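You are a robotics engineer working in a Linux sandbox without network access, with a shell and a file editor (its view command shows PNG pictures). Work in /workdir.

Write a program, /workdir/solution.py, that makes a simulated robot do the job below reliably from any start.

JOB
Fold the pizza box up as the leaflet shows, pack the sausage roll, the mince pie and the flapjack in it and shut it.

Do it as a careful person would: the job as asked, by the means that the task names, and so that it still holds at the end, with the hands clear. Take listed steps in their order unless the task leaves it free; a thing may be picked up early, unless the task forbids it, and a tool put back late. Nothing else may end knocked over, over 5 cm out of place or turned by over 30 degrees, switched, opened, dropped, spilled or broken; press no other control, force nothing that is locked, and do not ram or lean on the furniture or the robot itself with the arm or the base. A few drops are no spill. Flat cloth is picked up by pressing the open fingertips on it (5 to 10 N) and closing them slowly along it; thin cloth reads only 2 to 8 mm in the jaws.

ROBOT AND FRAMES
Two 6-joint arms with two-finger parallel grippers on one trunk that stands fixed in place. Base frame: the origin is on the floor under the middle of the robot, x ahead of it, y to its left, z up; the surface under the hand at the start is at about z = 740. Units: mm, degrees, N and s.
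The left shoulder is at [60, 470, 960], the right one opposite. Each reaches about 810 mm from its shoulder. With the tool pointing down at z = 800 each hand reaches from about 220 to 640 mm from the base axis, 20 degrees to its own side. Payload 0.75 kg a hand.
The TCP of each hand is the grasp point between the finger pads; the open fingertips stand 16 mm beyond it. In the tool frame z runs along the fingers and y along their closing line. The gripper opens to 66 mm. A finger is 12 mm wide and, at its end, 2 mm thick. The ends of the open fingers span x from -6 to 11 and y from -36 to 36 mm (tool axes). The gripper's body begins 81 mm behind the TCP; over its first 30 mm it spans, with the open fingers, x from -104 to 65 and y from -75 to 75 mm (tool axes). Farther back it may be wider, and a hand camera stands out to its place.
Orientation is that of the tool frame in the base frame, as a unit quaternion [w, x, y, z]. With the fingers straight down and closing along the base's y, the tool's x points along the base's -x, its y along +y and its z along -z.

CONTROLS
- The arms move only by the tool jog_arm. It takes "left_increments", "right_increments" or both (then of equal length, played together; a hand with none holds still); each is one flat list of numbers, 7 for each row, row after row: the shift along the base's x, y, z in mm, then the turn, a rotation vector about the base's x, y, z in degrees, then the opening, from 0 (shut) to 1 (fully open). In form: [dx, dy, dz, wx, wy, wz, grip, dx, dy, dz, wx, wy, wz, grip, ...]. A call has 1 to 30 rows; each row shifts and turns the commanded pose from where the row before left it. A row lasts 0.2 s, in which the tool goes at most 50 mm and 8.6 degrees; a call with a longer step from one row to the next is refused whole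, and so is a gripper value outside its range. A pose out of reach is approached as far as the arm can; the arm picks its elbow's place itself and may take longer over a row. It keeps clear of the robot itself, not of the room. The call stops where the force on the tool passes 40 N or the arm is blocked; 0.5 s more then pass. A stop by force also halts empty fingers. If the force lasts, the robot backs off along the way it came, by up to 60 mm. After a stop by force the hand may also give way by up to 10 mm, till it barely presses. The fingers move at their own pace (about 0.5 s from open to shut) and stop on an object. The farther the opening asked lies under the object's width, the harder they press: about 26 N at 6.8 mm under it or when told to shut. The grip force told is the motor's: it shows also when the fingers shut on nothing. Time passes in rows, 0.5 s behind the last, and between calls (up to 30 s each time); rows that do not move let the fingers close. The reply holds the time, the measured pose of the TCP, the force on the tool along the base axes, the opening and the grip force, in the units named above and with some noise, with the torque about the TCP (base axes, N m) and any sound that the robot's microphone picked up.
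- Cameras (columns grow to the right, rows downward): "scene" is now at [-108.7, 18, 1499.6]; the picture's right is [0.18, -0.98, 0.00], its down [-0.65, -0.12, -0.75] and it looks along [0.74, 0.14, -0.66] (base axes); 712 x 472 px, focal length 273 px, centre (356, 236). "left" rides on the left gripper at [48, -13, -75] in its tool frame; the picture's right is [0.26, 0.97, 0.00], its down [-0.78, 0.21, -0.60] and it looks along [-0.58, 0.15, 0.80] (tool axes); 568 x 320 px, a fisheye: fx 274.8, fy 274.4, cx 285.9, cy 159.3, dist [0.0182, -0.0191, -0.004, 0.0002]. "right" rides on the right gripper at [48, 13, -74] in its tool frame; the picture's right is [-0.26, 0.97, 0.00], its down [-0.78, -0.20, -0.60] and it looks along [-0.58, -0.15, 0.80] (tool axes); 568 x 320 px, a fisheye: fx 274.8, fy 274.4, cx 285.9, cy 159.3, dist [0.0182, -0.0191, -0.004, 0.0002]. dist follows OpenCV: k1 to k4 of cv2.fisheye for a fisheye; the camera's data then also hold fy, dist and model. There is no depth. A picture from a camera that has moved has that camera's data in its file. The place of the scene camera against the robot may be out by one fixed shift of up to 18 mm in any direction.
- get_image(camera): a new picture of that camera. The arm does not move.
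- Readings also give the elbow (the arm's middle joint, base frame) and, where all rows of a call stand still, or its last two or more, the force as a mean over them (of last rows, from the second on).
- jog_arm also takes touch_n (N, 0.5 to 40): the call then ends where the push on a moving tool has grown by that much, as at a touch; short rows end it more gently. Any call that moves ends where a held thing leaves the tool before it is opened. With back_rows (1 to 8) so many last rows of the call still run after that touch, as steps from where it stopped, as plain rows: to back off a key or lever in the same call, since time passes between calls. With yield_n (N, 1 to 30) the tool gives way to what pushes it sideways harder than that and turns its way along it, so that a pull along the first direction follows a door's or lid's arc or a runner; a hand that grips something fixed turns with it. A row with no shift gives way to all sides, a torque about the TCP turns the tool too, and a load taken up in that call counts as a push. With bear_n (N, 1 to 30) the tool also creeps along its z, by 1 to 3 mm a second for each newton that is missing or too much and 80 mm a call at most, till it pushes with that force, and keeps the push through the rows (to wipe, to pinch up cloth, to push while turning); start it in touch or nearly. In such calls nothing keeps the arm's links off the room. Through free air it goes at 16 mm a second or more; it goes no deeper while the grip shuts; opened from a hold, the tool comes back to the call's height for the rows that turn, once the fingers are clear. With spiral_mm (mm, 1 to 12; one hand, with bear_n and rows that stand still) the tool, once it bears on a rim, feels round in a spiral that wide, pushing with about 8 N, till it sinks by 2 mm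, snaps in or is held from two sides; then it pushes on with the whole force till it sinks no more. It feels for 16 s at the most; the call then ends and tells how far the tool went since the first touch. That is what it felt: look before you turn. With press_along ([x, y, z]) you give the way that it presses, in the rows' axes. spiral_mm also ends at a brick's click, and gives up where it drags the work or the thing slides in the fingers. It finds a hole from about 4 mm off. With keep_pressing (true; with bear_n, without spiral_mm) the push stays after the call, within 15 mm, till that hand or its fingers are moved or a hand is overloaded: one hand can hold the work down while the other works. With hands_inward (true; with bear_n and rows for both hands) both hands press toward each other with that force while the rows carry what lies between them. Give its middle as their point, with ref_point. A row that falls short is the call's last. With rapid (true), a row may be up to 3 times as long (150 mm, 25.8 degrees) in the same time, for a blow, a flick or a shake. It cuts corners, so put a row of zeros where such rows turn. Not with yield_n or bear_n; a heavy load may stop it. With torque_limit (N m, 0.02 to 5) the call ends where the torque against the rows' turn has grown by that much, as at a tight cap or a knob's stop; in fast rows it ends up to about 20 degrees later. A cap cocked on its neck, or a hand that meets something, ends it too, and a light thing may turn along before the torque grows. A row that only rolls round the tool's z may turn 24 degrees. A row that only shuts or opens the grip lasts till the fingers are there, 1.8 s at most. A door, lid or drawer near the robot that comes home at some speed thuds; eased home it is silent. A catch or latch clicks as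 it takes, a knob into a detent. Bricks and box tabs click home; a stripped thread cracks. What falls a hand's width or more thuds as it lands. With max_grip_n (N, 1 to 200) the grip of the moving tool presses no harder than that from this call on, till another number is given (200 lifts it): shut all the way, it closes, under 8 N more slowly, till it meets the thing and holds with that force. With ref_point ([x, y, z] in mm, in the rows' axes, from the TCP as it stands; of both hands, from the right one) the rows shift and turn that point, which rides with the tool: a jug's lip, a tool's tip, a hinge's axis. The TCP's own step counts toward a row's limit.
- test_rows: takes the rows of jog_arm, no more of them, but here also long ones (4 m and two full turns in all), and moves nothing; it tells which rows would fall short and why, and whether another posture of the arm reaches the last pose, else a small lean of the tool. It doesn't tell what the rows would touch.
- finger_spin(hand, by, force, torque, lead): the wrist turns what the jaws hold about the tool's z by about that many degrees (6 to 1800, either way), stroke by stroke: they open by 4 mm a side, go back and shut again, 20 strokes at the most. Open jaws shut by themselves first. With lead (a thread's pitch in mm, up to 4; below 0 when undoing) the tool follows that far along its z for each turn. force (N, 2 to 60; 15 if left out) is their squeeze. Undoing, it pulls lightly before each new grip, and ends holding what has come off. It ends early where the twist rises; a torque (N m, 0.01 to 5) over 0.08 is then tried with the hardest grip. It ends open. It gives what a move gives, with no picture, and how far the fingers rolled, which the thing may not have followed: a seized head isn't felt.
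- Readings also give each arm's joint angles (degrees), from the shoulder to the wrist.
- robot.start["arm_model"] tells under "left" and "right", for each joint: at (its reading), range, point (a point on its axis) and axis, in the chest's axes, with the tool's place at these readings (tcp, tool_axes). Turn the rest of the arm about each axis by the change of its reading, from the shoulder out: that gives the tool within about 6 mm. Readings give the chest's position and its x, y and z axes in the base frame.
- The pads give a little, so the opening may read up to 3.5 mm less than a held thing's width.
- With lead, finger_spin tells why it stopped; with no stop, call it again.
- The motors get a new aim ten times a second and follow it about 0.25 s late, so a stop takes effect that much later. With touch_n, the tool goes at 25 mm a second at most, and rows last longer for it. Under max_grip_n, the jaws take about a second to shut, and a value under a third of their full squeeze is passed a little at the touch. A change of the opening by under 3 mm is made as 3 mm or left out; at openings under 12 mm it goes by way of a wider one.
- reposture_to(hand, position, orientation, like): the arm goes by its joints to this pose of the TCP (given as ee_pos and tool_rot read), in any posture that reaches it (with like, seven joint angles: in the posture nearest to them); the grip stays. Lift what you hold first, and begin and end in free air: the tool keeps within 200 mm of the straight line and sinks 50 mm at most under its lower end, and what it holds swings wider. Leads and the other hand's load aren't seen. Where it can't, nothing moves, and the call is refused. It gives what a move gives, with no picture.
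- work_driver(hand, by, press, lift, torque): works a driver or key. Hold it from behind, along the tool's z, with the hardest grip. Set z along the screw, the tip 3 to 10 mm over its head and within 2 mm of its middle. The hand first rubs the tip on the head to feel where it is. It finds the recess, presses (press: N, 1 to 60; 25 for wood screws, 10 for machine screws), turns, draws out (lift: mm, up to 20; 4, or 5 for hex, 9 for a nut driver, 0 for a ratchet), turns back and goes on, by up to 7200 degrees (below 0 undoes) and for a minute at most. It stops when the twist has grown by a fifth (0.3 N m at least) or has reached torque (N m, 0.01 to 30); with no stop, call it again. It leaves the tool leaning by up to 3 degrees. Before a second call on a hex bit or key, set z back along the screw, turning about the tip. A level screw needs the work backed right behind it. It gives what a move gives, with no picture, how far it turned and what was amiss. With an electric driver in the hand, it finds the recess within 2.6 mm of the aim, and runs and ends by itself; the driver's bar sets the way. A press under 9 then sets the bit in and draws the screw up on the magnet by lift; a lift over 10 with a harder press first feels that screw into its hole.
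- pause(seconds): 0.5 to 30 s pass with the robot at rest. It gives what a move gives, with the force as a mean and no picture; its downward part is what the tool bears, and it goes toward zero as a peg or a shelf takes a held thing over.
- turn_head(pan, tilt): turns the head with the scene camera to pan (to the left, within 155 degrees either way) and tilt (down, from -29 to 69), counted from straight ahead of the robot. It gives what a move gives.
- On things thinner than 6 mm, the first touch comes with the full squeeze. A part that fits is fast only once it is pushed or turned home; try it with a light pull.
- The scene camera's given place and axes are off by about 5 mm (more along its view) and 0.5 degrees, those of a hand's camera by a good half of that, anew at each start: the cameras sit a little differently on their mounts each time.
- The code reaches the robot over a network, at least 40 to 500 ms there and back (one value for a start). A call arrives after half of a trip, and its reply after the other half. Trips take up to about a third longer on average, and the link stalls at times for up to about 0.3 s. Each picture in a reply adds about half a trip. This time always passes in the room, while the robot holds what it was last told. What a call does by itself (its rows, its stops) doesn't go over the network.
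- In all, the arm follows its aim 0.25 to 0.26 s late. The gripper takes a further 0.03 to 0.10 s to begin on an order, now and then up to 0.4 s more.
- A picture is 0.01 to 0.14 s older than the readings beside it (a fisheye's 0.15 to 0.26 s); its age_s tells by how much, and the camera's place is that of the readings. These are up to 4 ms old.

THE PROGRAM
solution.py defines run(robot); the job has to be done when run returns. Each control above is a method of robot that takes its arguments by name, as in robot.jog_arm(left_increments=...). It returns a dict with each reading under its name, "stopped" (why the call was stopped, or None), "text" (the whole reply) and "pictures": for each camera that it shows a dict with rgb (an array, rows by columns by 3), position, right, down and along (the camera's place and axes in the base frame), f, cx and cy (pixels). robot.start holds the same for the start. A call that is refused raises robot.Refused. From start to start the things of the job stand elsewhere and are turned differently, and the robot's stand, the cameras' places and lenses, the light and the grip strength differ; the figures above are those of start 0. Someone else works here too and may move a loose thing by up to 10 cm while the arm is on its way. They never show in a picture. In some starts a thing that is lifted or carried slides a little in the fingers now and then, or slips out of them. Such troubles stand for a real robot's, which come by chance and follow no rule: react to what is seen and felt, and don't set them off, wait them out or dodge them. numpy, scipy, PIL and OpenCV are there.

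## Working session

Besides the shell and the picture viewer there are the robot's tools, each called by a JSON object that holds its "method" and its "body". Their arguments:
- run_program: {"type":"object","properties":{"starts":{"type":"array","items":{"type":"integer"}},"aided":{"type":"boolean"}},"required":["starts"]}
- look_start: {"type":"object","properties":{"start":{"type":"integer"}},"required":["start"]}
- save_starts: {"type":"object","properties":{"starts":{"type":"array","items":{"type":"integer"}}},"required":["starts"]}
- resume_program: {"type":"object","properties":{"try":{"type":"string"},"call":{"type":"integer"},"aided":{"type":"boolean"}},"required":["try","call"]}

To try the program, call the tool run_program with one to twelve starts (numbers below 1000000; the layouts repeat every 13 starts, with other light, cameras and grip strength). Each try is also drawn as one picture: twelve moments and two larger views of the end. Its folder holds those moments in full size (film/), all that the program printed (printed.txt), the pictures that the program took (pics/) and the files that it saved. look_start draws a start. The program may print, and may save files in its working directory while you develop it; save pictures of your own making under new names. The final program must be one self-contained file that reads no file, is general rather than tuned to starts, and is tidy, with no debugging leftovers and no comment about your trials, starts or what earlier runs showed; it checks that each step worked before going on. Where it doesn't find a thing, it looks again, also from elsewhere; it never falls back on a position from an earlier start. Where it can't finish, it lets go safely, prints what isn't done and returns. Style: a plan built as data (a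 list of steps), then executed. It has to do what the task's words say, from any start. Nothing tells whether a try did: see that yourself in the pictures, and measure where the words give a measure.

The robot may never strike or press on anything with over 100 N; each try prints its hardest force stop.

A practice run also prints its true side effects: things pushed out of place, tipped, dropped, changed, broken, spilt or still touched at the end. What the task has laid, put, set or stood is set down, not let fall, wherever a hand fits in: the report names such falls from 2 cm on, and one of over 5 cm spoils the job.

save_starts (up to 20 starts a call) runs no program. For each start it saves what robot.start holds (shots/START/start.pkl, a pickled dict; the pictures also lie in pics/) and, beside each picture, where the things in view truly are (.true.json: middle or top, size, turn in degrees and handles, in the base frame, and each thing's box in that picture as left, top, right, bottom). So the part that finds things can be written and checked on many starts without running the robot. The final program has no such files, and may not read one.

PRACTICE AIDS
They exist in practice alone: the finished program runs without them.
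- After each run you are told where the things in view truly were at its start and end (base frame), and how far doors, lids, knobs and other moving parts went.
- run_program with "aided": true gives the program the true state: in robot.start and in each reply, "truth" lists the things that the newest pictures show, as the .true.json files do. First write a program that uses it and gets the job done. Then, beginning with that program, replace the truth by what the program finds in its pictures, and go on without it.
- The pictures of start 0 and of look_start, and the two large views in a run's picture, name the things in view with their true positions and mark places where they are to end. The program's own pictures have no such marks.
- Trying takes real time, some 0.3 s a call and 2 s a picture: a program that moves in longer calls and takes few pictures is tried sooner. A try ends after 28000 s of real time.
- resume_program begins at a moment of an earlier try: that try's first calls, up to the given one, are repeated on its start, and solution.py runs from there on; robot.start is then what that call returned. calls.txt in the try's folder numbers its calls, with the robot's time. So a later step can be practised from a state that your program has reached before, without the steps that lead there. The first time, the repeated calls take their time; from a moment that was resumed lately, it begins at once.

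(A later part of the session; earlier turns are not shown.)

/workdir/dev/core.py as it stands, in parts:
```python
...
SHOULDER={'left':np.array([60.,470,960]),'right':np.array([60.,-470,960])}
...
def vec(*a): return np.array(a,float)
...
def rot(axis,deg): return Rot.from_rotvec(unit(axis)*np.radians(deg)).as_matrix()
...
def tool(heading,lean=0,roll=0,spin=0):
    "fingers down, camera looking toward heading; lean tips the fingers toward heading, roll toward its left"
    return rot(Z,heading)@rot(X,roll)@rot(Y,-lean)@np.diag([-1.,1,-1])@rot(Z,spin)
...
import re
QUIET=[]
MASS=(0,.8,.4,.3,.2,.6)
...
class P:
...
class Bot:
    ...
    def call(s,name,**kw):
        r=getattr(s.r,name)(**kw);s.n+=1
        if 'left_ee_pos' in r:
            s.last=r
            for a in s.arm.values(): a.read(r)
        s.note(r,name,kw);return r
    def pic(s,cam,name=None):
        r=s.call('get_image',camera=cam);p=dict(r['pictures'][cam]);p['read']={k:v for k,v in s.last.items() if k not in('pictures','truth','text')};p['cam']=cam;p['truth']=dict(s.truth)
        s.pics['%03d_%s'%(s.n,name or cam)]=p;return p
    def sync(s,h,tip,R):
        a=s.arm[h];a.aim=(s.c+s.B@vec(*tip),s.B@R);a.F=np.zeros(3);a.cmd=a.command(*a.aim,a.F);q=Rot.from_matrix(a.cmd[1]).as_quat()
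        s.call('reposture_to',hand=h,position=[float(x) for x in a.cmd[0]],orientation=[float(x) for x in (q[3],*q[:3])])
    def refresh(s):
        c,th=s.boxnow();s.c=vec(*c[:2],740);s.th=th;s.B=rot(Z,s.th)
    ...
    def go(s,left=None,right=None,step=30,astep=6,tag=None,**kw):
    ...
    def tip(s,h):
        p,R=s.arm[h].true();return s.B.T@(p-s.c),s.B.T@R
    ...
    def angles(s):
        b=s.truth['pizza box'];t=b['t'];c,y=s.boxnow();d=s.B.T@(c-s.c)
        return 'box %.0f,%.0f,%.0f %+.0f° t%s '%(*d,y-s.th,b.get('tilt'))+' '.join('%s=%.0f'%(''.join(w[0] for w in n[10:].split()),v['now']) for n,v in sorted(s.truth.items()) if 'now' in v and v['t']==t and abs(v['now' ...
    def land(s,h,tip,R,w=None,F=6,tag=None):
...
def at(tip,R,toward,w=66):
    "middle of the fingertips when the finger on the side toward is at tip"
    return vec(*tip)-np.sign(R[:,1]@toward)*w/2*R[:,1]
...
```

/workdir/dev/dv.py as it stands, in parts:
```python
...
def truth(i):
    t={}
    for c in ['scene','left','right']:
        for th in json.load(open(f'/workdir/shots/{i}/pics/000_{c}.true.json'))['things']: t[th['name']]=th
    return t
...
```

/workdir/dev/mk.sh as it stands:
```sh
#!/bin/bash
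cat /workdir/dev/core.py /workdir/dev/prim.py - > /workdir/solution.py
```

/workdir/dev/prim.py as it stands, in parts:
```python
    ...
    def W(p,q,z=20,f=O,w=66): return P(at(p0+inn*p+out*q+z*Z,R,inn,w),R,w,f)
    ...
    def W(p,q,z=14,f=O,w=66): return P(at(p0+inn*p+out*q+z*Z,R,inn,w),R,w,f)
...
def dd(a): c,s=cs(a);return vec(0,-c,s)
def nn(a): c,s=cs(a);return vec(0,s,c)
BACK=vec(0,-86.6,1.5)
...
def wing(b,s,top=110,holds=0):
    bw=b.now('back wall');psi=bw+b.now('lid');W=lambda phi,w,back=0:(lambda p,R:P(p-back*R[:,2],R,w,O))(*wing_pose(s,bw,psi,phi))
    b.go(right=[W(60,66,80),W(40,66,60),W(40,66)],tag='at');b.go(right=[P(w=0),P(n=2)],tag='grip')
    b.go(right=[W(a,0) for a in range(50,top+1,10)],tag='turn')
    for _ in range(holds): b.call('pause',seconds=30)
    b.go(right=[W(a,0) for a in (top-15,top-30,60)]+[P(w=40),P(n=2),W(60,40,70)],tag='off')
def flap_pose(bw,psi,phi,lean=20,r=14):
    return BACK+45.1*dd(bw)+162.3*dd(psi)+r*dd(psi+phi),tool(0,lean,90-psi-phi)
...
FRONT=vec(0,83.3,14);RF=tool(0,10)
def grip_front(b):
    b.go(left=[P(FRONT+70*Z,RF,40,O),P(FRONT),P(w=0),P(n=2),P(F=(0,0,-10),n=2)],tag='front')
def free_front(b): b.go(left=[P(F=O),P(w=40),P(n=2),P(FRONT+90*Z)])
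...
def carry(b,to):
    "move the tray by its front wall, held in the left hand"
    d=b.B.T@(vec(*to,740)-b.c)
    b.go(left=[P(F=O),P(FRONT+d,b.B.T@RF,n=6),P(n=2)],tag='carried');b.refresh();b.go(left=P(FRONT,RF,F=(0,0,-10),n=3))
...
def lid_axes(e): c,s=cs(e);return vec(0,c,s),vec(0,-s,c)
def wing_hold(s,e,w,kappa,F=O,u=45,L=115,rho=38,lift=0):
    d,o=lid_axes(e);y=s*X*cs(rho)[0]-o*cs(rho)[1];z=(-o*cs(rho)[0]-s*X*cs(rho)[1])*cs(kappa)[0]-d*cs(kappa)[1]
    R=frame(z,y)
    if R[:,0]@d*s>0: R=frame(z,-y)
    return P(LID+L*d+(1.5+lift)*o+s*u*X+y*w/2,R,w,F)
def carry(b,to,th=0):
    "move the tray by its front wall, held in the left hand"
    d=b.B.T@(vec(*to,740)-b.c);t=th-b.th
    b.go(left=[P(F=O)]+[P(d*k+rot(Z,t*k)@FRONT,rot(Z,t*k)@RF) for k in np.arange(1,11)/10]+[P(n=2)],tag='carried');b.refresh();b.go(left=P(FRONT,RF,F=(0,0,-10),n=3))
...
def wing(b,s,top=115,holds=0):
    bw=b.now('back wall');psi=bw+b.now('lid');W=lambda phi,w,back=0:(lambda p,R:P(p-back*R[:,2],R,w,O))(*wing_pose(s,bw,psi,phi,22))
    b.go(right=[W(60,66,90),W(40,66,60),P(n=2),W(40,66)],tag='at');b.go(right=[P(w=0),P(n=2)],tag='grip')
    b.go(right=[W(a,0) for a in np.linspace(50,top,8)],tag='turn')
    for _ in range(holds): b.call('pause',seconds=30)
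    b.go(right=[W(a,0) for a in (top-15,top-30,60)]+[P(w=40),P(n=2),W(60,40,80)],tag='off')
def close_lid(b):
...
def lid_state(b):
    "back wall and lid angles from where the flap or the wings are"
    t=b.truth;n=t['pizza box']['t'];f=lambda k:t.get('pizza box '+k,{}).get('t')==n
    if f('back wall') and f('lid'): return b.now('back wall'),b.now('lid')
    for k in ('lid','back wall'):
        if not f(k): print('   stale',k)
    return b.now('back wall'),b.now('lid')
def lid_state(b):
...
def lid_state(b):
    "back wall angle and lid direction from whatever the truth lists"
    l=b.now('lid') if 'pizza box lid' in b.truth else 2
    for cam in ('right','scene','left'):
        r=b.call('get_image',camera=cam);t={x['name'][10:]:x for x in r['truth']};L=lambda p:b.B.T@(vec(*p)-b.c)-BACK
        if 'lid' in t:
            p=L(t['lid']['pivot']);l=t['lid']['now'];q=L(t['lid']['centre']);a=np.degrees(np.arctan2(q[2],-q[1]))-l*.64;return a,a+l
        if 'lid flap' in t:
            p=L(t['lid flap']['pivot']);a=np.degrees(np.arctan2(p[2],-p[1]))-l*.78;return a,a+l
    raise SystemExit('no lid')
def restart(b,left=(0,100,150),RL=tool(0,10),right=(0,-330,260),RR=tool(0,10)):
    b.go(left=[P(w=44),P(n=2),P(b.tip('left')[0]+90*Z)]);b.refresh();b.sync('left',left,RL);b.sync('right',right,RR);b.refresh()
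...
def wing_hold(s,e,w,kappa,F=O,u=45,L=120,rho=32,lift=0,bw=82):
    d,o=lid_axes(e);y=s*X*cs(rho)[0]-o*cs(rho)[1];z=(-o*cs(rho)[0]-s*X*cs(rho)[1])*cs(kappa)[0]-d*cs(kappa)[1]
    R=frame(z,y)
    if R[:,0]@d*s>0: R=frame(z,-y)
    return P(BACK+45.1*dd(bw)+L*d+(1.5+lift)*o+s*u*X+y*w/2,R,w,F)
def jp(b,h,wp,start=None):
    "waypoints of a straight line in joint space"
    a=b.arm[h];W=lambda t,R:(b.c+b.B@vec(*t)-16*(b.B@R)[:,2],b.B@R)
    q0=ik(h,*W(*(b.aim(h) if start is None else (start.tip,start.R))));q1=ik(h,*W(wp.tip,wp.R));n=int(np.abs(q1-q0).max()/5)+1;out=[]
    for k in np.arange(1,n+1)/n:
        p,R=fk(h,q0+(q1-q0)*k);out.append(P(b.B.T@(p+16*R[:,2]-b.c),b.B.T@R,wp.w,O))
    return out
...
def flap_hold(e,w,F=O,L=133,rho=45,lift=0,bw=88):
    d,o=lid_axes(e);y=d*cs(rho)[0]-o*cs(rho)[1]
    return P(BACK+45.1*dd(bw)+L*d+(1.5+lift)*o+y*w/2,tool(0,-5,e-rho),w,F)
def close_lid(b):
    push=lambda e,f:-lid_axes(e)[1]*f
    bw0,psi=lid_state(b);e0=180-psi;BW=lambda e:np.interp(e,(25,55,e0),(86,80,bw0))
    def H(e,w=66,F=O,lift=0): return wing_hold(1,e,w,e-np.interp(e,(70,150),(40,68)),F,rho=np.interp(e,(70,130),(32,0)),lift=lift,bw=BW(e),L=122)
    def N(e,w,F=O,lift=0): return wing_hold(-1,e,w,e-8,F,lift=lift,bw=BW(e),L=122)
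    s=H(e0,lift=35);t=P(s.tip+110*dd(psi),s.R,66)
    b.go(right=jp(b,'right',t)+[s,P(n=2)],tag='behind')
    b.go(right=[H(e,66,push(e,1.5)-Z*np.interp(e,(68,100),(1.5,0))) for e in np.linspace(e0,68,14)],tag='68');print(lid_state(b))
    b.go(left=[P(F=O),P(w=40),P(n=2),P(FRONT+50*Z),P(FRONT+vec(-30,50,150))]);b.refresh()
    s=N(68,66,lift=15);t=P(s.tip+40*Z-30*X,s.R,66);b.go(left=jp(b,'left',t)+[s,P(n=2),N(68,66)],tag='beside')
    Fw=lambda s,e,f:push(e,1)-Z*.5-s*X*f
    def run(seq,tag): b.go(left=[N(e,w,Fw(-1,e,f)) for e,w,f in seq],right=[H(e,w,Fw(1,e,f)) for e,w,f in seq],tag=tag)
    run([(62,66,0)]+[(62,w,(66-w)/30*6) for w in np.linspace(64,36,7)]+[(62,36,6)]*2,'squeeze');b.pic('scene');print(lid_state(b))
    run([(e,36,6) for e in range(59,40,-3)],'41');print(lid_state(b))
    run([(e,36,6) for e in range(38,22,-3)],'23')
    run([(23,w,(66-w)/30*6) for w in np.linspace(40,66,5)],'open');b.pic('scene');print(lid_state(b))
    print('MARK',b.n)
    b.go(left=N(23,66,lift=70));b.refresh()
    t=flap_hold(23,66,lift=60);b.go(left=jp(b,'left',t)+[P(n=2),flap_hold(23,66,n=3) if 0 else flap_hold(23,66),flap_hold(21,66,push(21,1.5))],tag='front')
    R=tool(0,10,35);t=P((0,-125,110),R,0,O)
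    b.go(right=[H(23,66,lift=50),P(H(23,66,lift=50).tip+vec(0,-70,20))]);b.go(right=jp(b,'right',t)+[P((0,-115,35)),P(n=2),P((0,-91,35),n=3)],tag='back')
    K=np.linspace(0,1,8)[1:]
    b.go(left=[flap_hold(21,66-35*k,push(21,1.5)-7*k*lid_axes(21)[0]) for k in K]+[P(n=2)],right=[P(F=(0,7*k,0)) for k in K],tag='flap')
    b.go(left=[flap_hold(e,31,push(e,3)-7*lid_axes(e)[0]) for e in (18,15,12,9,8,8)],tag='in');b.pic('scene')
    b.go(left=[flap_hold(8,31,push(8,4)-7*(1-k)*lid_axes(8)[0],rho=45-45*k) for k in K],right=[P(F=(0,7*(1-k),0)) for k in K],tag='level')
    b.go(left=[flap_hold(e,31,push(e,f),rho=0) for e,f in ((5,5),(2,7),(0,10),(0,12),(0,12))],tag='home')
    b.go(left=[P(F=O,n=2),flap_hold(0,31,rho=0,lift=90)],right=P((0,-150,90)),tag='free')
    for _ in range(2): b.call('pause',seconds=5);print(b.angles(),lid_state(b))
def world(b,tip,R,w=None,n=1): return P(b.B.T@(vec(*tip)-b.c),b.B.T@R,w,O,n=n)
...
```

View /workdir/runs/046_start4/film.png

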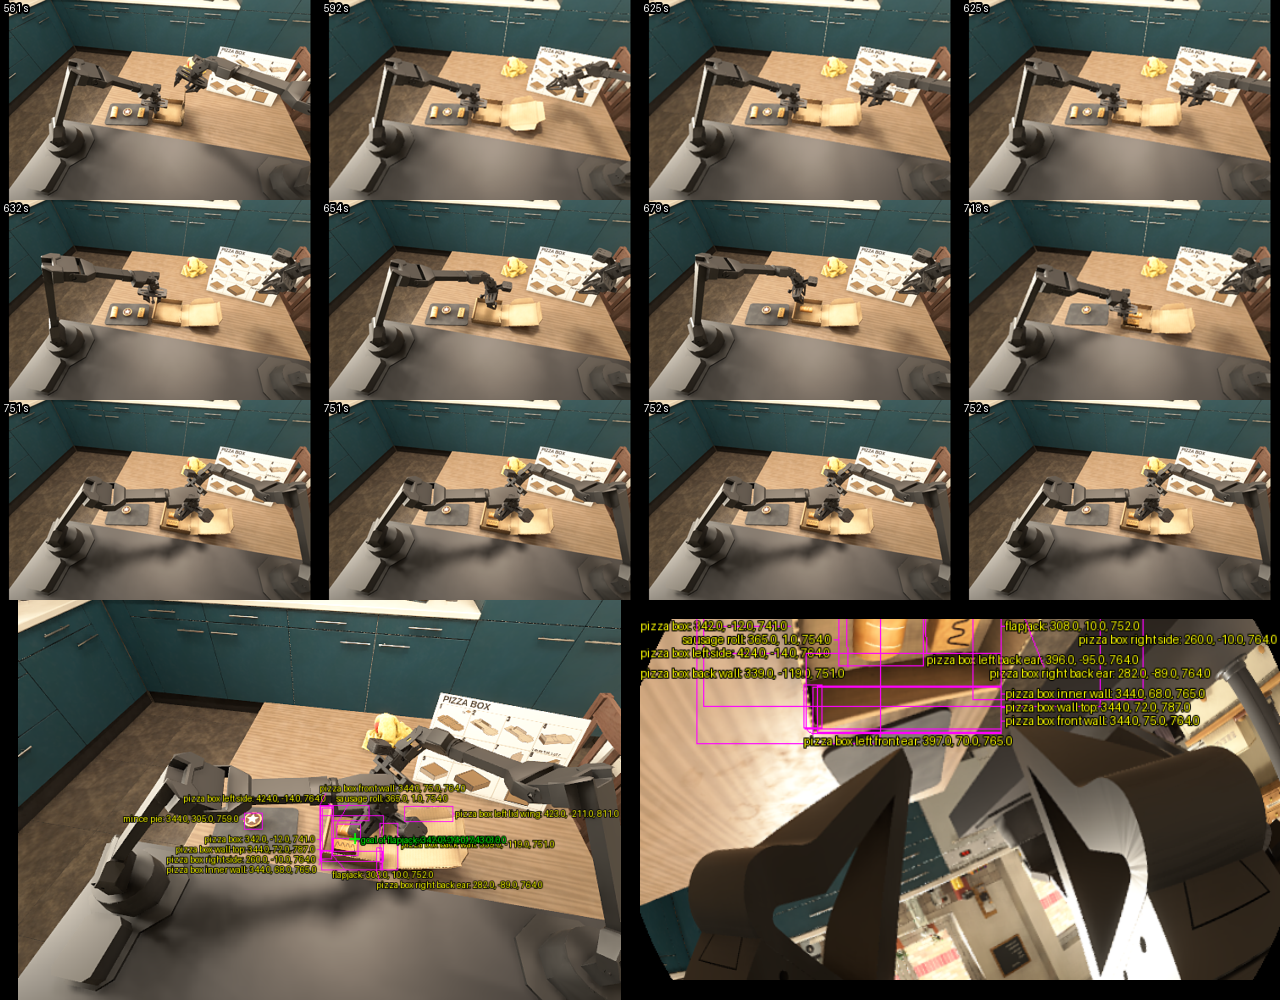

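```bash
cd /workdir; cat >> dev/prim.py <<'E'
def lid_stroke(b,a0=None,holds=1):
    R=tool(0,10,25);out=-Y
    def arc(a,r,f=0): return P(at(BACK+r*dd(a)-2*nn(a),R,out),R,66,f*nn(a))
    def pin(bw,l,f=1): return P(at(BACK+45.1*dd(bw)+177*dd(bw+l)-2*nn(bw+l),R,out),R,66,f*nn(bw+l))
    b.go(right=[arc(a0,330),arc(a0-8,270),P(n=2),arc(a0-6,222)],tag='under')
    b.go(right=[arc(a,np.interp(a,(15,95),(218,222)),1) for a in range(a0,96,5)],tag='up');print(lid_state(b))
    b.go(right=[pin(86,20),pin(88,26),pin(88,32)],tag='over');print(lid_state(b))
    for _ in range(holds): b.call('pause',seconds=30)
    print(lid_state(b))
    b.go(right=[pin(88*k+40*(1-k),32*k+12*(1-k),0) for k in np.linspace(.9,0,8)]+[arc(45,285),arc(50,300)],tag='off');print(lid_state(b))
    b.call('pause',seconds=10);print(lid_state(b))
def flap(b,top=115):
    bw,psi=lid_state(b);W=lambda phi,w,back=0,low=0:(lambda p,R:P(p-back*R[:,2],R,w,O))(*flap_pose(bw-low*.6,psi-low,phi,5))
    b.go(right=jp(b,'right',W(0,66,90))+[P(n=2),W(0,66)]);b.go(right=[P(w=0),P(n=2)],tag='grip %.0f %.0f'%(bw,psi))
    b.go(right=[W(a,0,0,a/top*(psi-35)) for a in np.linspace(10,top,12)],tag='turn')
    b.go(right=[W(top-25,0,0,psi-40),W(60,0,0,-5)]+[P(w=40),P(n=2),W(60,40,70)],tag='off')
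def pack(b,name,width,spot,lean=20):
    b.call('get_image',camera='scene');t=b.truth[name];c=vec(*t['centre'][:2],753)
    d=c-SHOULDER['left'];a0=np.degrees(np.arctan2(d[1],d[0]));hd=a0+(t['yaw']-a0+90)%180-90
    R=tool(hd,lean);RB=tool(-90,lean);c=c+rot(Z,hd)@X*(7+lean/6)
    b.go(left=jp(b,'left',world(b,c+90*Z,R,66))+[P(n=2)]);b.pic('left',name[:4]+'90');b.go(left=[world(b,c+25*Z,R),P(n=2),world(b,c,R,n=2)],tag='over '+name);b.pic('left',name[:4]+'0')
    b.go(left=[P(w=0),P(n=6)],max_grip_n=4,tag='grip');w=b.last['left_width']
    b.go(left=[world(b,c+90*Z,R,n=4)]);b.go(left=jp(b,'left',P((*spot,100),RB,0))+[P(n=2),P((*spot,25),n=4),P(n=2),P((*spot,8),n=3),P(n=2)],tag='down')
    b.go(left=[P(w=min(66,w+9)),P(n=3),P((*spot,100),n=4)],tag='off')
    b.go(left=P(w=66),max_grip_n=200)
E
sed -i "s/^QUIET=\[\]/QUIET=['front wall','left side','right side','left front ear','right front ear']/" dev/core.py
sed -i "s/or n\[10:\] in('wall top','inner wall') and QUIET/or n[10:] in('wall top','inner wall','left back ear','right back ear') and QUIET/" dev/core.py
sed -i "s/b.go(right=\[H(e,66,push(e,1.5)-Z\*np.interp(e,(68,100),(1.5,0))) for e in np.linspace(e0,68,14)\],tag='68')/b.go(right=[H(e,66,push(e,1.5)-Z*np.interp(e,(68,100),(1.5,0))) for e in np.linspace(e0,68,12)],tag='68')/" dev/prim.py
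dev/mk.sh <<'E'
def exp(b):
    restart(b);grip_front(b);b.refresh()
    lid_stroke(b,28)
    wing(b,1);wing(b,-1);flap(b);b.refresh()
    b.go(right=jp(b,'right',P((0,-400,300),tool(60,30),66)));free_front(b);b.refresh()
    print('MARK',b.n,b.c,b.th,lid_state(b))
    pack(b,'sausage roll',38,(30,-32));pack(b,'flapjack',36,(-30,-32));pack(b,'mince pie',55,(0,36),5)
    b.go(left=jp(b,'left',P(FRONT+90*Z,RF,40)));b.pic('left');b.refresh();grip_front(b);b.refresh()
    carry(b,(345,-22));b.refresh()
    print('MARK',b.n,b.c,b.th,lid_state(b))
    close_lid(b)
E
python3 dev/dry.py 381 44 52
```

```text
front l; under r; up r; (52.0, 55.0)
over r; (52.0, 55.0)
(52.0, 55.0)
off r; (52.0, 55.0)
(52.0, 55.0)
grip 52 55 r; turn r; off r; grip 52 55 r; turn r; off r; grip 52 55 r; turn r; off r; MARK 25 [381.  44. 740.] 0 (52.0, 55.0)
over sausage roll l; grip l; down l; off l; over flapjack l; grip l; down l; off l; over mince pie l; grip l; down l; off l; front l; carried l; MARK 63 [345. -22. 740.] 0 (52.0, 55.0)
behind r; 68 r; (52.0, 55.0)
beside l; squeeze l; squeeze r; (52.0, 55.0)
41 l; 41 r; (52.0, 55.0)
23 l; 23 r; open l; open r; (52.0, 55.0)
MARK 73
front l; back r; flap l; flap r; in l; level l; level r; home l; free l; free r; box 0,0,1 +0° tNone  (52.0, 55.0)
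box 0,0,1 +0° tNone  (52.0, 55.0)
```

```bash
cd /workdir; sed -i "s/    raise SystemExit('no lid')/    print('   no lid');return 40,52/" dev/prim.py; sed -i "s/    raise SystemExit('no lid')/    print('   no lid');return 40,52/" solution.py
```

```text
(no output)
```

{"method": "resume_program", "body": {"try": "043_start4", "call": 121, "aided": true}}

```text
start 4: the program ran to its end; ended at 804 s after 91 calls; force stops 0; side effects: bake box lid is still touched; picture: runs/047_start4/film.png
truly, at the start (base frame, mm): pizza box middle [397.0, -62.0, 742.0], turned 180.0 degrees; sausage roll middle [317.0, 378.0, 759.0], turned -167.0 degrees; pizza box inside top [397.0, -63.0, 743.0], turned 180.0 degrees; mince pie middle [330.0, 294.0, 759.0], turned -171.0 degrees; flapjack middle [343.0, 210.0, 757.0], turned -176.0 degrees; pizza box right front ear middle [294.0, 51.0, 742.0], turned to 0.0 degrees (shut 90.0, open 0.0); pizza box right side middle [293.0, -61.0, 742.0], turned to -0.0 degrees (shut 90.0, open 0.0); pizza box front wall middle [398.0, 48.0, 742.0], turned to -0.0 degrees (shut 90.0, open 0.0); pizza box wall top middle [398.0, 74.0, 742.0], turned to 0.0 degrees (shut 90.0, open 0.0); pizza box inner wall middle [398.0, 99.0, 742.0], turned to 0.0 degrees (shut 90.0, open 0.0); slate board middle [330.0, 294.0, 744.0], turned -171.0 degrees; pizza box right back ear middle [293.0, -170.0, 742.0], turned to -0.0 degrees (shut 90.0, open 0.0); pizza box back wall middle [397.0, -171.0, 742.0], turned to -0.0 degrees (shut 90.0, open 0.0); pizza box left front ear middle [502.0, 49.0, 742.0], turned to 0.0 degrees (shut 90.0, open 0.0); pizza box left side middle [501.0, -62.0, 742.0], turned to -0.0 degrees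 (shut 90.0, open 0.0); pizza box left back ear middle [501.0, -171.0, 742.0], turned to -0.0 degrees (shut 90.0, open 0.0)
truly, at the end (base frame, mm): pizza box middle [304.0, 37.0, 741.0], turned -121.0 degrees; sausage roll middle [353.0, 39.0, 754.0], turned 147.0 degrees; pizza box inside top [305.0, 36.0, 743.0], turned -121.0 degrees; mince pie middle [285.0, 57.0, 754.0], turned 143.0 degrees; flapjack middle [316.0, -8.0, 752.0], turned 145.0 degrees; pizza box wall top middle [232.0, 80.0, 787.0], turned to 81.0 degrees (shut 90.0, open 0.0); pizza box lid middle [378.0, -9.0, 867.0], turned to 19.4 degrees (shut 90.0, open 0.0); pizza box inner wall middle [236.0, 78.0, 765.0], turned to 98.0 degrees (shut 90.0, open 0.0); pizza box left lid wing middle [411.0, 73.0, 868.0], turned to 56.1 degrees (shut 90.0, open 0.0); pizza box front wall middle [229.0, 82.0, 764.0], turned to 89.4 degrees (shut 90.0, open 0.0); pizza box left back ear middle [404.0, 42.0, 764.0], turned to 89.5 degrees (shut 90.0, open 0.0); pizza box back wall middle [382.0, -11.0, 764.0], turned to 77.2 degrees (shut 90.0, open 0.0); pizza box right front ear middle [205.0, 34.0, 765.0], turned to 89.6 degrees (shut 90.0, open 0.0); pizza box left side middle [346.0, 107.0, 764.0], turned to 88.8 degrees (shut 90.0, open 0.0); pizza box right back ear middle [341.0, -53.0, 764.0], turned to 100.6 degrees (shut 90.0, open 0.0); pizza box right side middle [261.0, -33.0, 764.0], turned to 88.8 degrees (shut 90.0, open 0.0)
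truly, parts that move: pizza box right front ear turns from 90 (shut) to 0 (open) degrees: 0 at the start, 0 to 89.6 on the way, 89.6 at the end; pizza box right side turns from 90 (shut) to 0 (open) degrees: -0 at the start, -0 to 88.8 on the way, 88.8 at the end; pizza box front wall turns from 90 (shut) to 0 (open) degrees: -0 at the start, -0 to 90 on the way, 89.4 at the end; pizza box wall top turns from 90 (shut) to 0 (open) degrees: 0 at the start, 0 to 81.5 on the way, 81 at the end; pizza box inner wall turns from 90 (shut) to 0 (open) degrees: 0 at the start, 0 to 99.9 on the way, 98 at the end; pizza box right back ear turns from 90 (shut) to 0 (open) degrees: -0 at the start, -0 to 101.1 on the way, 100.6 at the end; pizza box back wall turns from 90 (shut) to 0 (open) degrees: -0 at the start, -0 to 88.1 on the way, 77.2 at the end; pizza box left front ear turns from 90 (shut) to 0 (open) degrees: 0 at the start, 0 to 89.6 on the way, 89.6 at the end
0 0.0 box 0,0,1 +0° t0 llw=56 l=13 lf=57 rlw=57
#62 grip l [-33.  249.6  12.6] e [ 1.2  1.1 -0.4] F [ 2 -1  3] w 48.9 3.2 box 0,0,1 +0° t0 llw=56 l=13 lf=57 rlw=57
#65 down l [-0.6 35.1  8.2] e [-0.6 -0.9  0.2] F [ 1 -1  2] w 48.9 2.4 box 0,0,1 +0° t0 bw=42 l=13 rlw=57
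#66 off l [ -0.2  36.5 100.7] e [-0.2  0.5  0.7] F [ 1 -1 -5] w 57.9 0.0 box 0,0,1 +0° t0 bw=42 llw=56 l=13 rlw=57
#70 front l [ 0.4 81.7 15.5] e [ 0.4 -1.6  1.5] F [ 2 -2 16] w 8.4 33.4 box 0,3,1 +0° t0 bw=41 lf=57
#71 carried l [-32.   13.9  15.8] e [2.6 2.5 1.8] F [-4  9  4] w 8.4 32.9 box -32,-64,1 -1° t0 bw=41 lf=57
MARK 72 [349. -11. 740.] 1.072881419087551 (np.float64(40.54526339833765), np.float64(53.54526339833765))
#75 behind r [  77.7 -221.5  106.7] e [-0.3  0.4 -1.2] F [-5 -1  4] w 65.7 0.0 box 0,1,1 +0° t0 llw=56 l=13 lf=57
#76 68 r [ 70.8 -38.4 148.7] e [-2.2  1.  -3. ] F [-11  -9   0] w 66.0 0.2 box 0,1,1 +0° t0 bw=88 llw=56 l=21 lf=57
(np.float64(88.67951534464584), np.float64(109.87951534464584))
#79 beside l [-74.1 -40.5 153.6] e [-1.1 -1.1  1.9] F [  5 -17   0] w 66.0 0.2 box -42,32,1 +33° t0 bw=67 llw=56 l=17 lf=57 rlw=57
#80 squeeze l [-38.9 -23.5 149.2] e [21.3  9.5 -0. ] F [-5 13 -2] w 35.4 0.2 box -43,46,1 +43° t0 bw=71 llw=56 l=17 lf=41 rlw=57
#80 squeeze r [ 48.2 -25.6 147.2] e [-12.1   7.4  -2. ] F [15  8 -3] w 35.4 0.1 box -43,46,1 +43° t0 bw=71 llw=56 l=17 lf=41 rlw=57
(np.float64(103.24150549034927), np.float64(119.84150549034928))
#83 41 l [-45.5  11.1 124. ] e [14.8  6.   3.8] F [  2 -12  -1] w 35.4 0.1 box -41,47,1 +46° t0 bw=80 llw=56 l=18 lf=63 rlw=57
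#83 41 r [ 52.7   7.9 117.3] e [-7.6  2.8 -2.9] F [ -9 -11   2] w 35.4 0.0 box -41,47,1 +46° t0 bw=80 llw=56 l=18 lf=63 rlw=57
(np.float64(109.69626231046473), np.float64(127.79626231046473))
#85 23 l [-49.6  29.4  88.4] e [10.6  3.7  1.6] F [-2 -1  5] w 35.4 0.0 box -39,48,1 +52° t0 bw=88 llw=56 l=18 lf=104 rlw=57
#85 23 r [55.3 25.3 83.8] e [-5.  -0.4 -3. ] F [ 3 -3  3] w 35.4 0.1 box -39,48,1 +52° t0 bw=88 llw=56 l=18 lf=104 rlw=57
#86 open l [-73.4  27.3  80.8] e [-0.4 -1.5  1.3] F [  2 -10  -3] w 66.0 0.1 box -44,48,1 +58° t0 bw=78 llw=56 l=20 rlw=57
#86 open r [77.  26.7 85.7] e [ 4.1 -2.1  6.2] F [-19 -14   6] w 66.0 0.2 box -44,48,1 +58° t0 bw=78 llw=56 l=20 rlw=57
(np.float64(112.63928844375275), np.float64(132.03928844375275))
MARK 88
#91 front l [-0.8 66.5 81.8] e [-0.8  0.9 -0.4] F [ 0 -1  5] w 66.0 0.0 box 0,0,1 +0° t0 bw=77 llw=56 l=19
EXIT UNREACHABLE right [412.7  28.6 824. ]
```

```bash
cd /workdir; cat runs/047*/printed.txt | sed 's/np.float64//g' | cut -c1-140
```

```text
#4 front l [ 0.5 81.8 13.8] e [ 0.5 -1.5 -0.2] F [ 2 -2 13] w 8.4 33.1 box 0,3,2 +0° t0 bw=28 lf=1
#5 under r [  -0.4 -263.1   96.8] e [-0.4  0.1  0.1] F [-6 -4  2] w 66.0 0.0 box 0,0,2 +0° t0 llw=1 l=1 lf=1
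#6 up r [ -0.8 -47.7 238.1] e [-0.8 -0.7  1. ] F [-6 -9 -3] w 66.0 0.0 box 0,0,2 +0° t0 llw=1 l=10 lf=1
((84.56601599084742), (94.86601599084742))
#8 over r [  0.3  27.3 215.4] e [ 0.3 -1.2  0.6] F [ -7 -14  -2] w 66.0 0.2 box 0,0,2 +0° t1 llw=1 l=28 lf=1
((91.31543455369955), (119.71543455369954))
((91.72927397759526), (120.82927397759525))
#12 off r [  -0.6 -251.4  242.4] e [-0.6 -0.3 -1.5] F [ 2  1 -5] w 66.0 0.0 box 0,1,2 +0° t0 l=13 lf=1
((44.529631798552515), (57.529631798552515))
((44.51539619900198), (57.51539619900198))
#19 grip 45 58 r [  94.6 -172.2  141.7] e [ 0.7 -0.9 -0.3] F [3 1 5] w 1.8 32.6 box 0,1,1 +0° t0 llw=37 l=12 lf=1
#20 turn r [  69.2 -166.4  145.7] e [ 1.5 -0.   0.7] F [11  9 -2] w 1.8 32.8 box -1,1,2 +0° t0 llw=112 l=14 lf=-8
#21 off r [ 101.2 -213.3  255.6] e [ 0.7 -1.4  0.4] F [ 2  0 -6] w 39.9 0.2 box -1,1,2 +0° t0 llw=56 lf=-1
#24 grip 44 57 r [ -92.9 -170.1  143.3] e [1.  1.6 1.9] F [-4 -5  0] w 2.1 32.7 box -1,1,2 +0° t0 l=12 lf=-1 rlw=38
#25 turn r [ -69.3 -166.5  145.3] e [-1.6  0.4  0.8] F [-7 -6  1] w 1.8 32.7 box -1,1,1 +0° t0 llw=56 l=15 lf=-6 rlw=113
#26 off r [ -99.8 -212.4  253.6] e [ 0.7  0.2 -1. ] F [ 1  1 -6] w 39.9 0.0 box -1,1,2 +0° t0 lf=-1 rlw=57
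#29 grip 40 55 r [  -1.1 -223.   173.6] e [-1.1  0.5 -0.4] F [ 0 -2  4] w 1.8 32.9 box -1,1,1 +0° t0 llw=56 l=12 lf=2 rlw=57
#30 turn r [  -1.4 -247.   122.2] e [-1.4  0.3 -0.6] F [ -7 -10   2] w 1.8 33.0 box 0,1,1 +1° t0 llw=56 l=12 lf=113 rlw=57
#31 off r [  -6.2 -180.3  238.5] e [-0.1  0.3 -0.2] F [ 2  1 -4] w 39.9 0.0 box 0,1,1 +1° t0 l=13 lf=57 rlw=57
MARK 33 [380.  48. 740.] 1.85917900082773 ((41.52111717658934), (54.52111717658934))
#38 over sausage roll l [-39.9 333.2  13.8] e [ 2.2 -0.7  0.8] F [ 0 -2  1] w 66.0 0.0 box 0,0,1 +0° t0 llw=56 l=13 lf=57 rlw=57
#40 grip l [-41.5 333.3  13. ] e [ 0.6 -0.6  0. ] F [1 0 0] w 33.6 3.6 box 0,0,1 +0° t0 llw=56 l=13 lf=57 rlw=57
#43 down l [ 27.1 -32.3   6.4] e [-2.9 -0.3 -1.6] F [0 1 3] w 33.6 2.7 box 0,0,1 -0° t0 bw=42 llw=56 l=13 lf=57 rlw=57
#44 off l [ 28.9 -31.7 100.7] e [-1.1  0.3  0.7] F [ 0 -1 -6] w 42.6 0.0 box 0,0,1 -0° t0 bw=42 llw=56 l=13 lf=57 rlw=57
#49 over flapjack l [-21.6 161.9  14.3] e [-0.2 -1.6  1.3] F [ 1 -1  3] w 66.0 0.0 box 0,0,1 +0° t0 bw=42 lf=57
#51 grip l [-21.6 162.4  13. ] e [-0.2 -1.1  0. ] F [ 1 -1  4] w 34.5 4.4 box 0,0,1 +0° t0 bw=42 lf=57
#54 down l [-31.4 -32.5   8.6] e [-1.4 -0.5  0.6] F [ 0 -1  3] w 34.5 4.0 box 0,0,1 +0° t0 bw=42 l=13 rlw=57
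#55 off l [-29.8 -31.8  99.7] e [ 0.2  0.2 -0.3] F [-1 -2 -5] w 43.5 0.0 box 0,0,1 +0° t0 bw=42 l=13 rlw=57
#60 over mince pie l [-33.  248.3  14.7] e [ 1.2 -0.2  1.7] F [ 2 -1  4] w 66.0 0.0 box 0,0,1 +0° t0 llw=56 l=13 lf=57 rlw=57
#62 grip l [-33.  249.6  12.6] e [ 1.2  1.1 -0.4] F [ 2 -1  3] w 48.9 3.2 box 0,0,1 +0° t0 llw=56 l=13 lf=57 rlw=57
#65 down l [-0.6 35.1  8.2] e [-0.6 -0.9  0.2] F [ 1 -1  2] w 48.9 2.4 box 0,0,1 +0° t0 bw=42 l=13 rlw=57
#66 off l [ -0.2  36.5 100.7] e [-0.2  0.5  0.7] F [ 1 -1 -5] w 57.9 0.0 box 0,0,1 +0° t0 bw=42 llw=56 l=13 rlw=57
#70 front l [ 0.4 81.7 15.5] e [ 0.4 -1.6  1.5] F [ 2 -2 16] w 8.4 33.4 box 0,3,1 +0° t0 bw=41 lf=57
#71 carried l [-32.   13.9  15.8] e [2.6 2.5 1.8] F [-4  9  4] w 8.4 32.9 box -32,-64,1 -1° t0 bw=41 lf=57
MARK 72 [349. -11. 740.] 1.072881419087551 ((40.54526339833765), (53.54526339833765))
#75 behind r [  77.7 -221.5  106.7] e [-0.3  0.4 -1.2] F [-5 -1  4] w 65.7 0.0 box 0,1,1 +0° t0 llw=56 l=13 lf=57
#76 68 r [ 70.8 -38.4 148.7] e [-2.2  1.  -3. ] F [-11  -9   0] w 66.0 0.2 box 0,1,1 +0° t0 bw=88 llw=56 l=21 lf=57
((88.67951534464584), (109.87951534464584))
#79 beside l [-74.1 -40.5 153.6] e [-1.1 -1.1  1.9] F [  5 -17   0] w 66.0 0.2 box -42,32,1 +33° t0 bw=67 llw=56 l=17 lf=57 rlw=57
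#80 squeeze l [-38.9 -23.5 149.2] e [21.3  9.5 -0. ] F [-5 13 -2] w 35.4 0.2 box -43,46,1 +43° t0 bw=71 llw=56 l=17 lf=41 rlw=57
#80 squeeze r [ 48.2 -25.6 147.2] e [-12.1   7.4  -2. ] F [15  8 -3] w 35.4 0.1 box -43,46,1 +43° t0 bw=71 llw=56 l=17 lf=41 rlw=57
((103.24150549034927), (119.84150549034928))
#83 41 l [-45.5  11.1 124. ] e [14.8  6.   3.8] F [  2 -12  -1] w 35.4 0.1 box -41,47,1 +46° t0 bw=80 llw=56 l=18 lf=63 rlw=57
#83 41 r [ 52.7   7.9 117.3] e [-7.6  2.8 -2.9] F [ -9 -11   2] w 35.4 0.0 box -41,47,1 +46° t0 bw=80 llw=56 l=18 lf=63 rlw=57
((109.69626231046473), (127.79626231046473))
#85 23 l [-49.6  29.4  88.4] e [10.6  3.7  1.6] F [-2 -1  5] w 35.4 0.0 box -39,48,1 +52° t0 bw=88 llw=56 l=18 lf=104 rlw=57
#85 23 r [55.3 25.3 83.8] e [-5.  -0.4 -3. ] F [ 3 -3  3] w 35.4 0.1 box -39,48,1 +52° t0 bw=88 llw=56 l=18 lf=104 rlw=57
#86 open l [-73.4  27.3  80.8] e [-0.4 -1.5  1.3] F [  2 -10  -3] w 66.0 0.1 box -44,48,1 +58° t0 bw=78 llw=56 l=20 rlw=57
#86 open r [77.  26.7 85.7] e [ 4.1 -2.1  6.2] F [-19 -14   6] w 66.0 0.2 box -44,48,1 +58° t0 bw=78 llw=56 l=20 rlw=57
((112.63928844375275), (132.03928844375275))
MARK 88
#91 front l [-0.8 66.5 81.8] e [-0.8  0.9 -0.4] F [ 0 -1  5] w 66.0 0.0 box 0,0,1 +0° t0 bw=77 llw=56 l=19
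EXIT UNREACHABLE right [412.7  28.6 824. ]
```

```bash
cd /workdir; cat >> dev/prim.py <<'E'
def lidF(e,L=122): return max(0,20.2*(5.5+.45*(92-e))/L) if e<85 else np.interp(e,(85,125),(1.5,0))
def close_lid(b):
    push=lambda e,f,g=0:-lid_axes(e)[1]*f-lid_axes(e)[0]*g
    bw0,psi=lid_state(b);e0=180-psi;BW=lambda e:np.interp(e,(76,e0),(88,bw0))
    def H(e,w=66,F=O,lift=0,L=118): return wing_hold(1,e,w,e-np.interp(e,(70,150),(40,68)),F,rho=np.interp(e,(70,130),(32,0)),lift=lift,bw=BW(e),L=L)
    def N(e,w,F=O,lift=0): return wing_hold(-1,e,w,e-8,F,lift=lift,bw=BW(e),L=118)
    s=H(e0,lift=35,L=132);t=P(s.tip+110*dd(psi),s.R,66)
    b.go(right=jp(b,'right',t)+[s,P(n=2)],tag='behind')
    b.go(right=[H(e,66,push(e,lidF(e),np.interp(e,(64,85),(3,0))),L=np.interp(e,(64,85),(118,132))) for e in np.linspace(e0,64,14)],tag='64');print(lid_state(b))
    b.go(left=[P(F=O),P(w=40),P(n=2),P(FRONT+50*Z),P(FRONT+vec(-30,50,150))],tag='let go')
    s=N(64,66,lift=15);t=P(s.tip+40*Z-30*X,s.R,66);b.go(left=jp(b,'left',t)+[s,P(n=2),N(64,66)],tag='beside')
    Fw=lambda s,e,f:push(e,lidF(e)/2,1.5)-s*X*f
    def run(seq,tag): b.go(left=[N(e,w,Fw(-1,e,f)) for e,w,f in seq],right=[H(e,w,Fw(1,e,f)) for e,w,f in seq],tag=tag)
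    run([(60,66,0)]+[(60,w,(66-w)/30*6) for w in np.linspace(64,36,7)]+[(60,36,6)]*2,'squeeze');b.pic('scene');print(lid_state(b))
    run([(e,36,6) for e in range(57,40,-3)],'42');print(lid_state(b))
    run([(e,36,6) for e in range(38,22,-3)],'23')
    run([(23,w,(66-w)/30*6) for w in np.linspace(40,66,5)],'open');b.pic('scene');print(lid_state(b))
    print('MARK',b.n)
    b.go(left=N(23,66,lift=70),right=H(23,66,push(23,lidF(23)),),tag='one');b.refresh()
    t=flap_hold(23,66,lift=60);b.go(left=jp(b,'left',t)+[P(n=2),flap_hold(23,66),flap_hold(22,66,push(22,3))],tag='front')
    R=tool(0,10,35);t=P((0,-125,110),R,0,O)
    b.go(right=[H(23,66,lift=50),P(H(23,66,lift=50).tip+vec(0,-70,20))],left=flap_hold(22,66,push(22,5.5)),tag='swap');b.go(right=jp(b,'right',t)+[P((0,-115,35)),P(n=2),P((0,-91,35),n=3)],tag='back')
    K=np.linspace(0,1,8)[1:]
    b.go(left=[flap_hold(21,66-35*k,push(21,5.5,7*k)) for k in K]+[P(n=2)],right=[P(F=(0,5*k,0)) for k in K],tag='flap')
    b.go(left=[flap_hold(e,31,push(e,7,7)) for e in (18,15,12,9,8,8)],tag='in');b.pic('scene')
    b.go(left=[flap_hold(8,31,push(8,8,7*(1-k)),rho=45-45*k) for k in K],right=[P(F=(0,5*(1-k),0)) for k in K],tag='level')
    b.go(left=[flap_hold(e,31,push(e,f),rho=0) for e,f in ((5,10),(2,12),(0,15),(0,18),(0,18))],tag='home')
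    b.go(left=[P(F=O,n=2),flap_hold(0,31,rho=0,lift=120)],right=P((0,-150,90)),tag='free')
    for _ in range(2): b.call('pause',seconds=5);print(b.angles(),lid_state(b))
def regrip(b):
    b.go(left=[P(w=44),P(n=2),P(b.tip('left')[0]+90*Z)]);b.refresh();b.sync('left',FRONT+80*Z,RF);b.sync('right',(0,-350,300),tool(60,30));b.refresh();grip_front(b);b.refresh()
E
dev/mk.sh <<'E'
def exp(b):
    regrip(b);close_lid(b)
E
python3 dev/dry.py 349 -8 52; grep -n "" runs/047*/calls.txt | sed -n 190,197p
```

```text
front l; behind r; 64 r; (52.0, 55.0)
let go l; beside l; squeeze l; squeeze r; (52.0, 55.0)
42 l; 42 r; (52.0, 55.0)
23 l; 23 r;    !! 1 right q[ 39.  68.  34.  48.  82. -61.] deck 211 table 100 | right q[ 39.  68.  34.  48.  82. -61.] deck 211 table 100
open l; open r; (52.0, 55.0)
MARK 14
   !! 3 right q[ 40.  68.  34.  48.  82. -61.] deck 206 table 98 | right q[ 40.  68.  34.  48.  82. -61.] deck 206 table 98
one l; one r; front l; swap l; swap r; back r; flap l; flap r; in l; level l; level r; home l; free l; free r; box 0,0,1 +0° tNone  (52.0, 55.0)
box 0,0,1 +0° tNone  (52.0, 55.0)
190:190 761.0 s get_image
191:191 764.3 s jog_arm
192:192 767.6 s jog_arm
193:193 768.8 s jog_arm
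194:194 768.9 s get_image
195:195 769.0 s get_image
196:196 773.5 s jog_arm
197:197 776.7 s jog_arm
```

```bash
cd /workdir; dev/mk.sh <<'E'
def exp(b):
    regrip(b);carry(b,(345,-32));b.refresh();print(b.c);close_lid(b)
E
python3 dev/dry.py 349 -8 52
```

```text
front l; carried l; [345. -32. 740.]
behind r; 64 r; (52.0, 55.0)
let go l; beside l; squeeze l; squeeze r; (52.0, 55.0)
42 l; 42 r; (52.0, 55.0)
23 l; 23 r; open l; open r; (52.0, 55.0)
MARK 16
one l; one r; front l; swap l; swap r; back r; flap l; flap r; in l; level l; level r; home l; free l; free r; box 0,0,1 +0° tNone  (52.0, 55.0)
box 0,0,1 +0° tNone  (52.0, 55.0)
```

{"method": "resume_program", "body": {"try": "047_start4", "call": 193, "aided": true}}

```text
start 4: the program ran to its end; ended at 816 s after 24 calls; force stops 0; side effects: bake box front is still touched; bake box lid is still touched; picture: runs/048_start4/film.png
truly, at the start (base frame, mm): pizza box middle [397.0, -62.0, 742.0], turned 180.0 degrees; sausage roll middle [317.0, 378.0, 759.0], turned -167.0 degrees; pizza box inside top [397.0, -63.0, 743.0], turned 180.0 degrees; mince pie middle [330.0, 294.0, 759.0], turned -171.0 degrees; flapjack middle [343.0, 210.0, 757.0], turned -176.0 degrees; pizza box right front ear middle [294.0, 51.0, 742.0], turned to 0.0 degrees (shut 90.0, open 0.0); pizza box right side middle [293.0, -61.0, 742.0], turned to -0.0 degrees (shut 90.0, open 0.0); pizza box front wall middle [398.0, 48.0, 742.0], turned to -0.0 degrees (shut 90.0, open 0.0); pizza box wall top middle [398.0, 74.0, 742.0], turned to 0.0 degrees (shut 90.0, open 0.0); pizza box inner wall middle [398.0, 99.0, 742.0], turned to 0.0 degrees (shut 90.0, open 0.0); slate board middle [330.0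, 294.0, 744.0], turned -171.0 degrees; pizza box right back ear middle [293.0, -170.0, 742.0], turned to -0.0 degrees (shut 90.0, open 0.0); pizza box back wall middle [397.0, -171.0, 742.0], turned to -0.0 degrees (shut 90.0, open 0.0); pizza box left front ear middle [502.0, 49.0, 742.0], turned to 0.0 degrees (shut 90.0, open 0.0); pizza box left side middle [501.0, -62.0, 742.0], turned to -0.0 degrees (shut 90.0, open 0.0); pizza box left back ear middle [501.0, -171.0, 742.0], turned to -0.0 degrees (shut 90.0, open 0.0)
truly, at the end (base frame, mm): pizza box middle [293.0, 24.0, 741.0], turned -122.0 degrees; sausage roll middle [338.0, 23.0, 754.0], turned 146.0 degrees; pizza box inside top [294.0, 23.0, 743.0], turned -122.0 degrees; mince pie middle [265.0, 38.0, 754.0], turned 145.0 degrees; flapjack middle [298.0, -22.0, 752.0], turned 147.0 degrees; pizza box wall top middle [222.0, 68.0, 787.0], turned to 81.4 degrees (shut 90.0, open 0.0); pizza box left back ear middle [393.0, 29.0, 764.0], turned to 92.6 degrees (shut 90.0, open 0.0); pizza box inner wall middle [225.0, 66.0, 765.0], turned to 97.6 degrees (shut 90.0, open 0.0); pizza box front wall middle [219.0, 70.0, 764.0], turned to 89.4 degrees (shut 90.0, open 0.0); pizza box lid middle [368.0, -23.0, 867.0], turned to 18.3 degrees (shut 90.0, open 0.0); pizza box back wall middle [371.0, -24.0, 764.0], turned to 77.2 degrees (shut 90.0, open 0.0); pizza box left lid wing middle [402.0, 58.0, 868.0], turned to 56.2 degrees (shut 90.0, open 0.0); pizza box right front ear middle [194.0, 23.0, 765.0], turned to 89.6 degrees (shut 90.0, open 0.0); pizza box right back ear middle [329.0, -66.0, 764.0], turned to 100.7 degrees (shut 90.0, open 0.0); pizza box left side middle [337.0, 94.0, 764.0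], turned to 88.8 degrees (shut 90.0, open 0.0); pizza box right side middle [249.0, -45.0, 764.0], turned to 88.8 degrees (shut 90.0, open 0.0)
truly, parts that move: pizza box right front ear turns from 90 (shut) to 0 (open) degrees: 0 at the start, 0 to 89.6 on the way, 89.6 at the end; pizza box right side turns from 90 (shut) to 0 (open) degrees: -0 at the start, -0 to 88.8 on the way, 88.8 at the end; pizza box front wall turns from 90 (shut) to 0 (open) degrees: -0 at the start, -0 to 90 on the way, 89.4 at the end; pizza box wall top turns from 90 (shut) to 0 (open) degrees: 0 at the start, 0 to 81.9 on the way, 81.4 at the end; pizza box inner wall turns from 90 (shut) to 0 (open) degrees: 0 at the start, 0 to 99.9 on the way, 97.6 at the end; pizza box right back ear turns from 90 (shut) to 0 (open) degrees: -0 at the start, -0 to 101.1 on the way, 100.7 at the end; pizza box back wall turns from 90 (shut) to 0 (open) degrees: -0 at the start, -0 to 90.7 on the way, 77.2 at the end; pizza box left front ear turns from 90 (shut) to 0 (open) degrees: 0 at the start, 0 to 0 on the way, 0 at the end
#4 front l [ 1.2 83.2 13.6] e [ 1.2 -0.1 -0.4] F [ 1 -2 14] w 8.4 32.9 box -1,5,1 +0° t0 bw=40 lf=56
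#5 carried l [-1.  58.7 13.8] e [ 1.   1.4 -0.2] F [-5  9  2] w 8.4 32.6 box -3,-20,2 -1° t0 bw=39 lf=56
[343. -23. 740.]
#8 behind r [  79.  -230.8  110.9] e [ 1.   0.  -0.1] F [-4 -1  3] w 65.7 0.1 box -1,1,1 -1° t0 llw=56 l=12 lf=56
#9 64 r [ 71.  -22.  141.9] e [-2.   0.  -3.7] F [-10  -9   2] w 66.0 0.3 box -1,2,1 -1° t0 bw=91 llw=56 l=26 lf=56
(np.float64(91.7289111806045), np.float64(118.12891118060449))
#11 let go l [-28.5 133.  163.4] e [ 1.5 -0.3 -0.6] F [ 5 -8 -2] w 40.2 0.0 box -2,8,1 +1° t0 bw=90 llw=56 l=24 lf=46 rlw=57
#12 beside l [-73.2 -23.2 146.6] e [-0.2 -1.2  1. ] F [  5 -17   0] w 66.0 0.1 box -43,19,1 +41° t0 bw=74 llw=56 l=19 lf=57 rlw=57
#13 squeeze l [-39.2 -12.5 142.9] e [21.   9.7 -1.9] F [-6 15 -1] w 35.7 0.2 box -48,32,1 +49° t0 bw=75 llw=56 l=17 lf=48 rlw=57
#13 squeeze r [ 49.  -17.  141.6] e [-11.2   5.2  -3.1] F [15 10 -2] w 36.0 0.0 box -48,32,1 +49° t0 bw=75 llw=56 l=17 lf=48 rlw=57
(np.float64(103.20318501327448), np.float64(120.50318501327448))
#16 42 l [-43.8  11.9 120.9] e [16.5  7.   1.3] F [ 3 -9 -2] w 35.7 0.0 box -48,39,1 +53° t0 bw=80 llw=56 l=19 lf=66 rlw=57
#16 42 r [ 48.3   9.5 114.3] e [-11.9   4.6  -5.3] F [ -8 -10   3] w 36.0 0.1 box -48,39,1 +53° t0 bw=80 llw=56 l=19 lf=66 rlw=57
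(np.float64(109.30216156034459), np.float64(128.2021615603446))
#18 23 l [-48.8  26.1  87. ] e [11.4  2.5  1.7] F [-2 -2  7] w 35.7 0.0 box -49,46,1 +57° t0 bw=84 llw=56 l=21 lf=106 rlw=57
#18 23 r [49.6 24.8 79. ] e [-10.6   1.2  -6.3] F [ 0 -4  4] w 35.7 0.1 box -49,46,1 +57° t0 bw=84 llw=56 l=21 lf=106 rlw=57
#19 open l [-74.4  25.4  76.7] e [-1.4 -1.3 -1.3] F [  2 -10  -2] w 66.0 0.0 box -50,47,1 +58° t0 bw=75 llw=56 l=18 rlw=57
#19 open r [75.3 21.4 72.1] e [ 2.3 -5.3 -5.9] F [-12 -10   3] w 65.7 0.0 box -50,47,1 +58° t0 bw=75 llw=56 l=18 rlw=57
(np.float64(112.27205098717207), np.float64(130.57205098717208))
MARK 21
#22 one l [-73.2  -0.9 141.6] e [-0.2 -0.2 -0.8] F [-2 10  1] w 66.0 0.1 box -50,47,1 +58° t0 bw=77 llw=56 l=18 lf=58 rlw=57
#22 one r [74.2 23.9 70. ] e [ 1.2 -2.8 -7.9] F [-12  -9   3] w 65.7 0.0 box -50,47,1 +58° t0 bw=77 llw=56 l=18 lf=58 rlw=57
#24 front l [ 0.1 66.4 83.6] e [ 0.1  1.4 -1.3] F [-1 -2  4] w 66.0 0.1 box 0,0,1 -0° t0 bw=77 llw=56 l=18 rlw=57
EXIT UNREACHABLE right [397.9  20.9 827.2]
```

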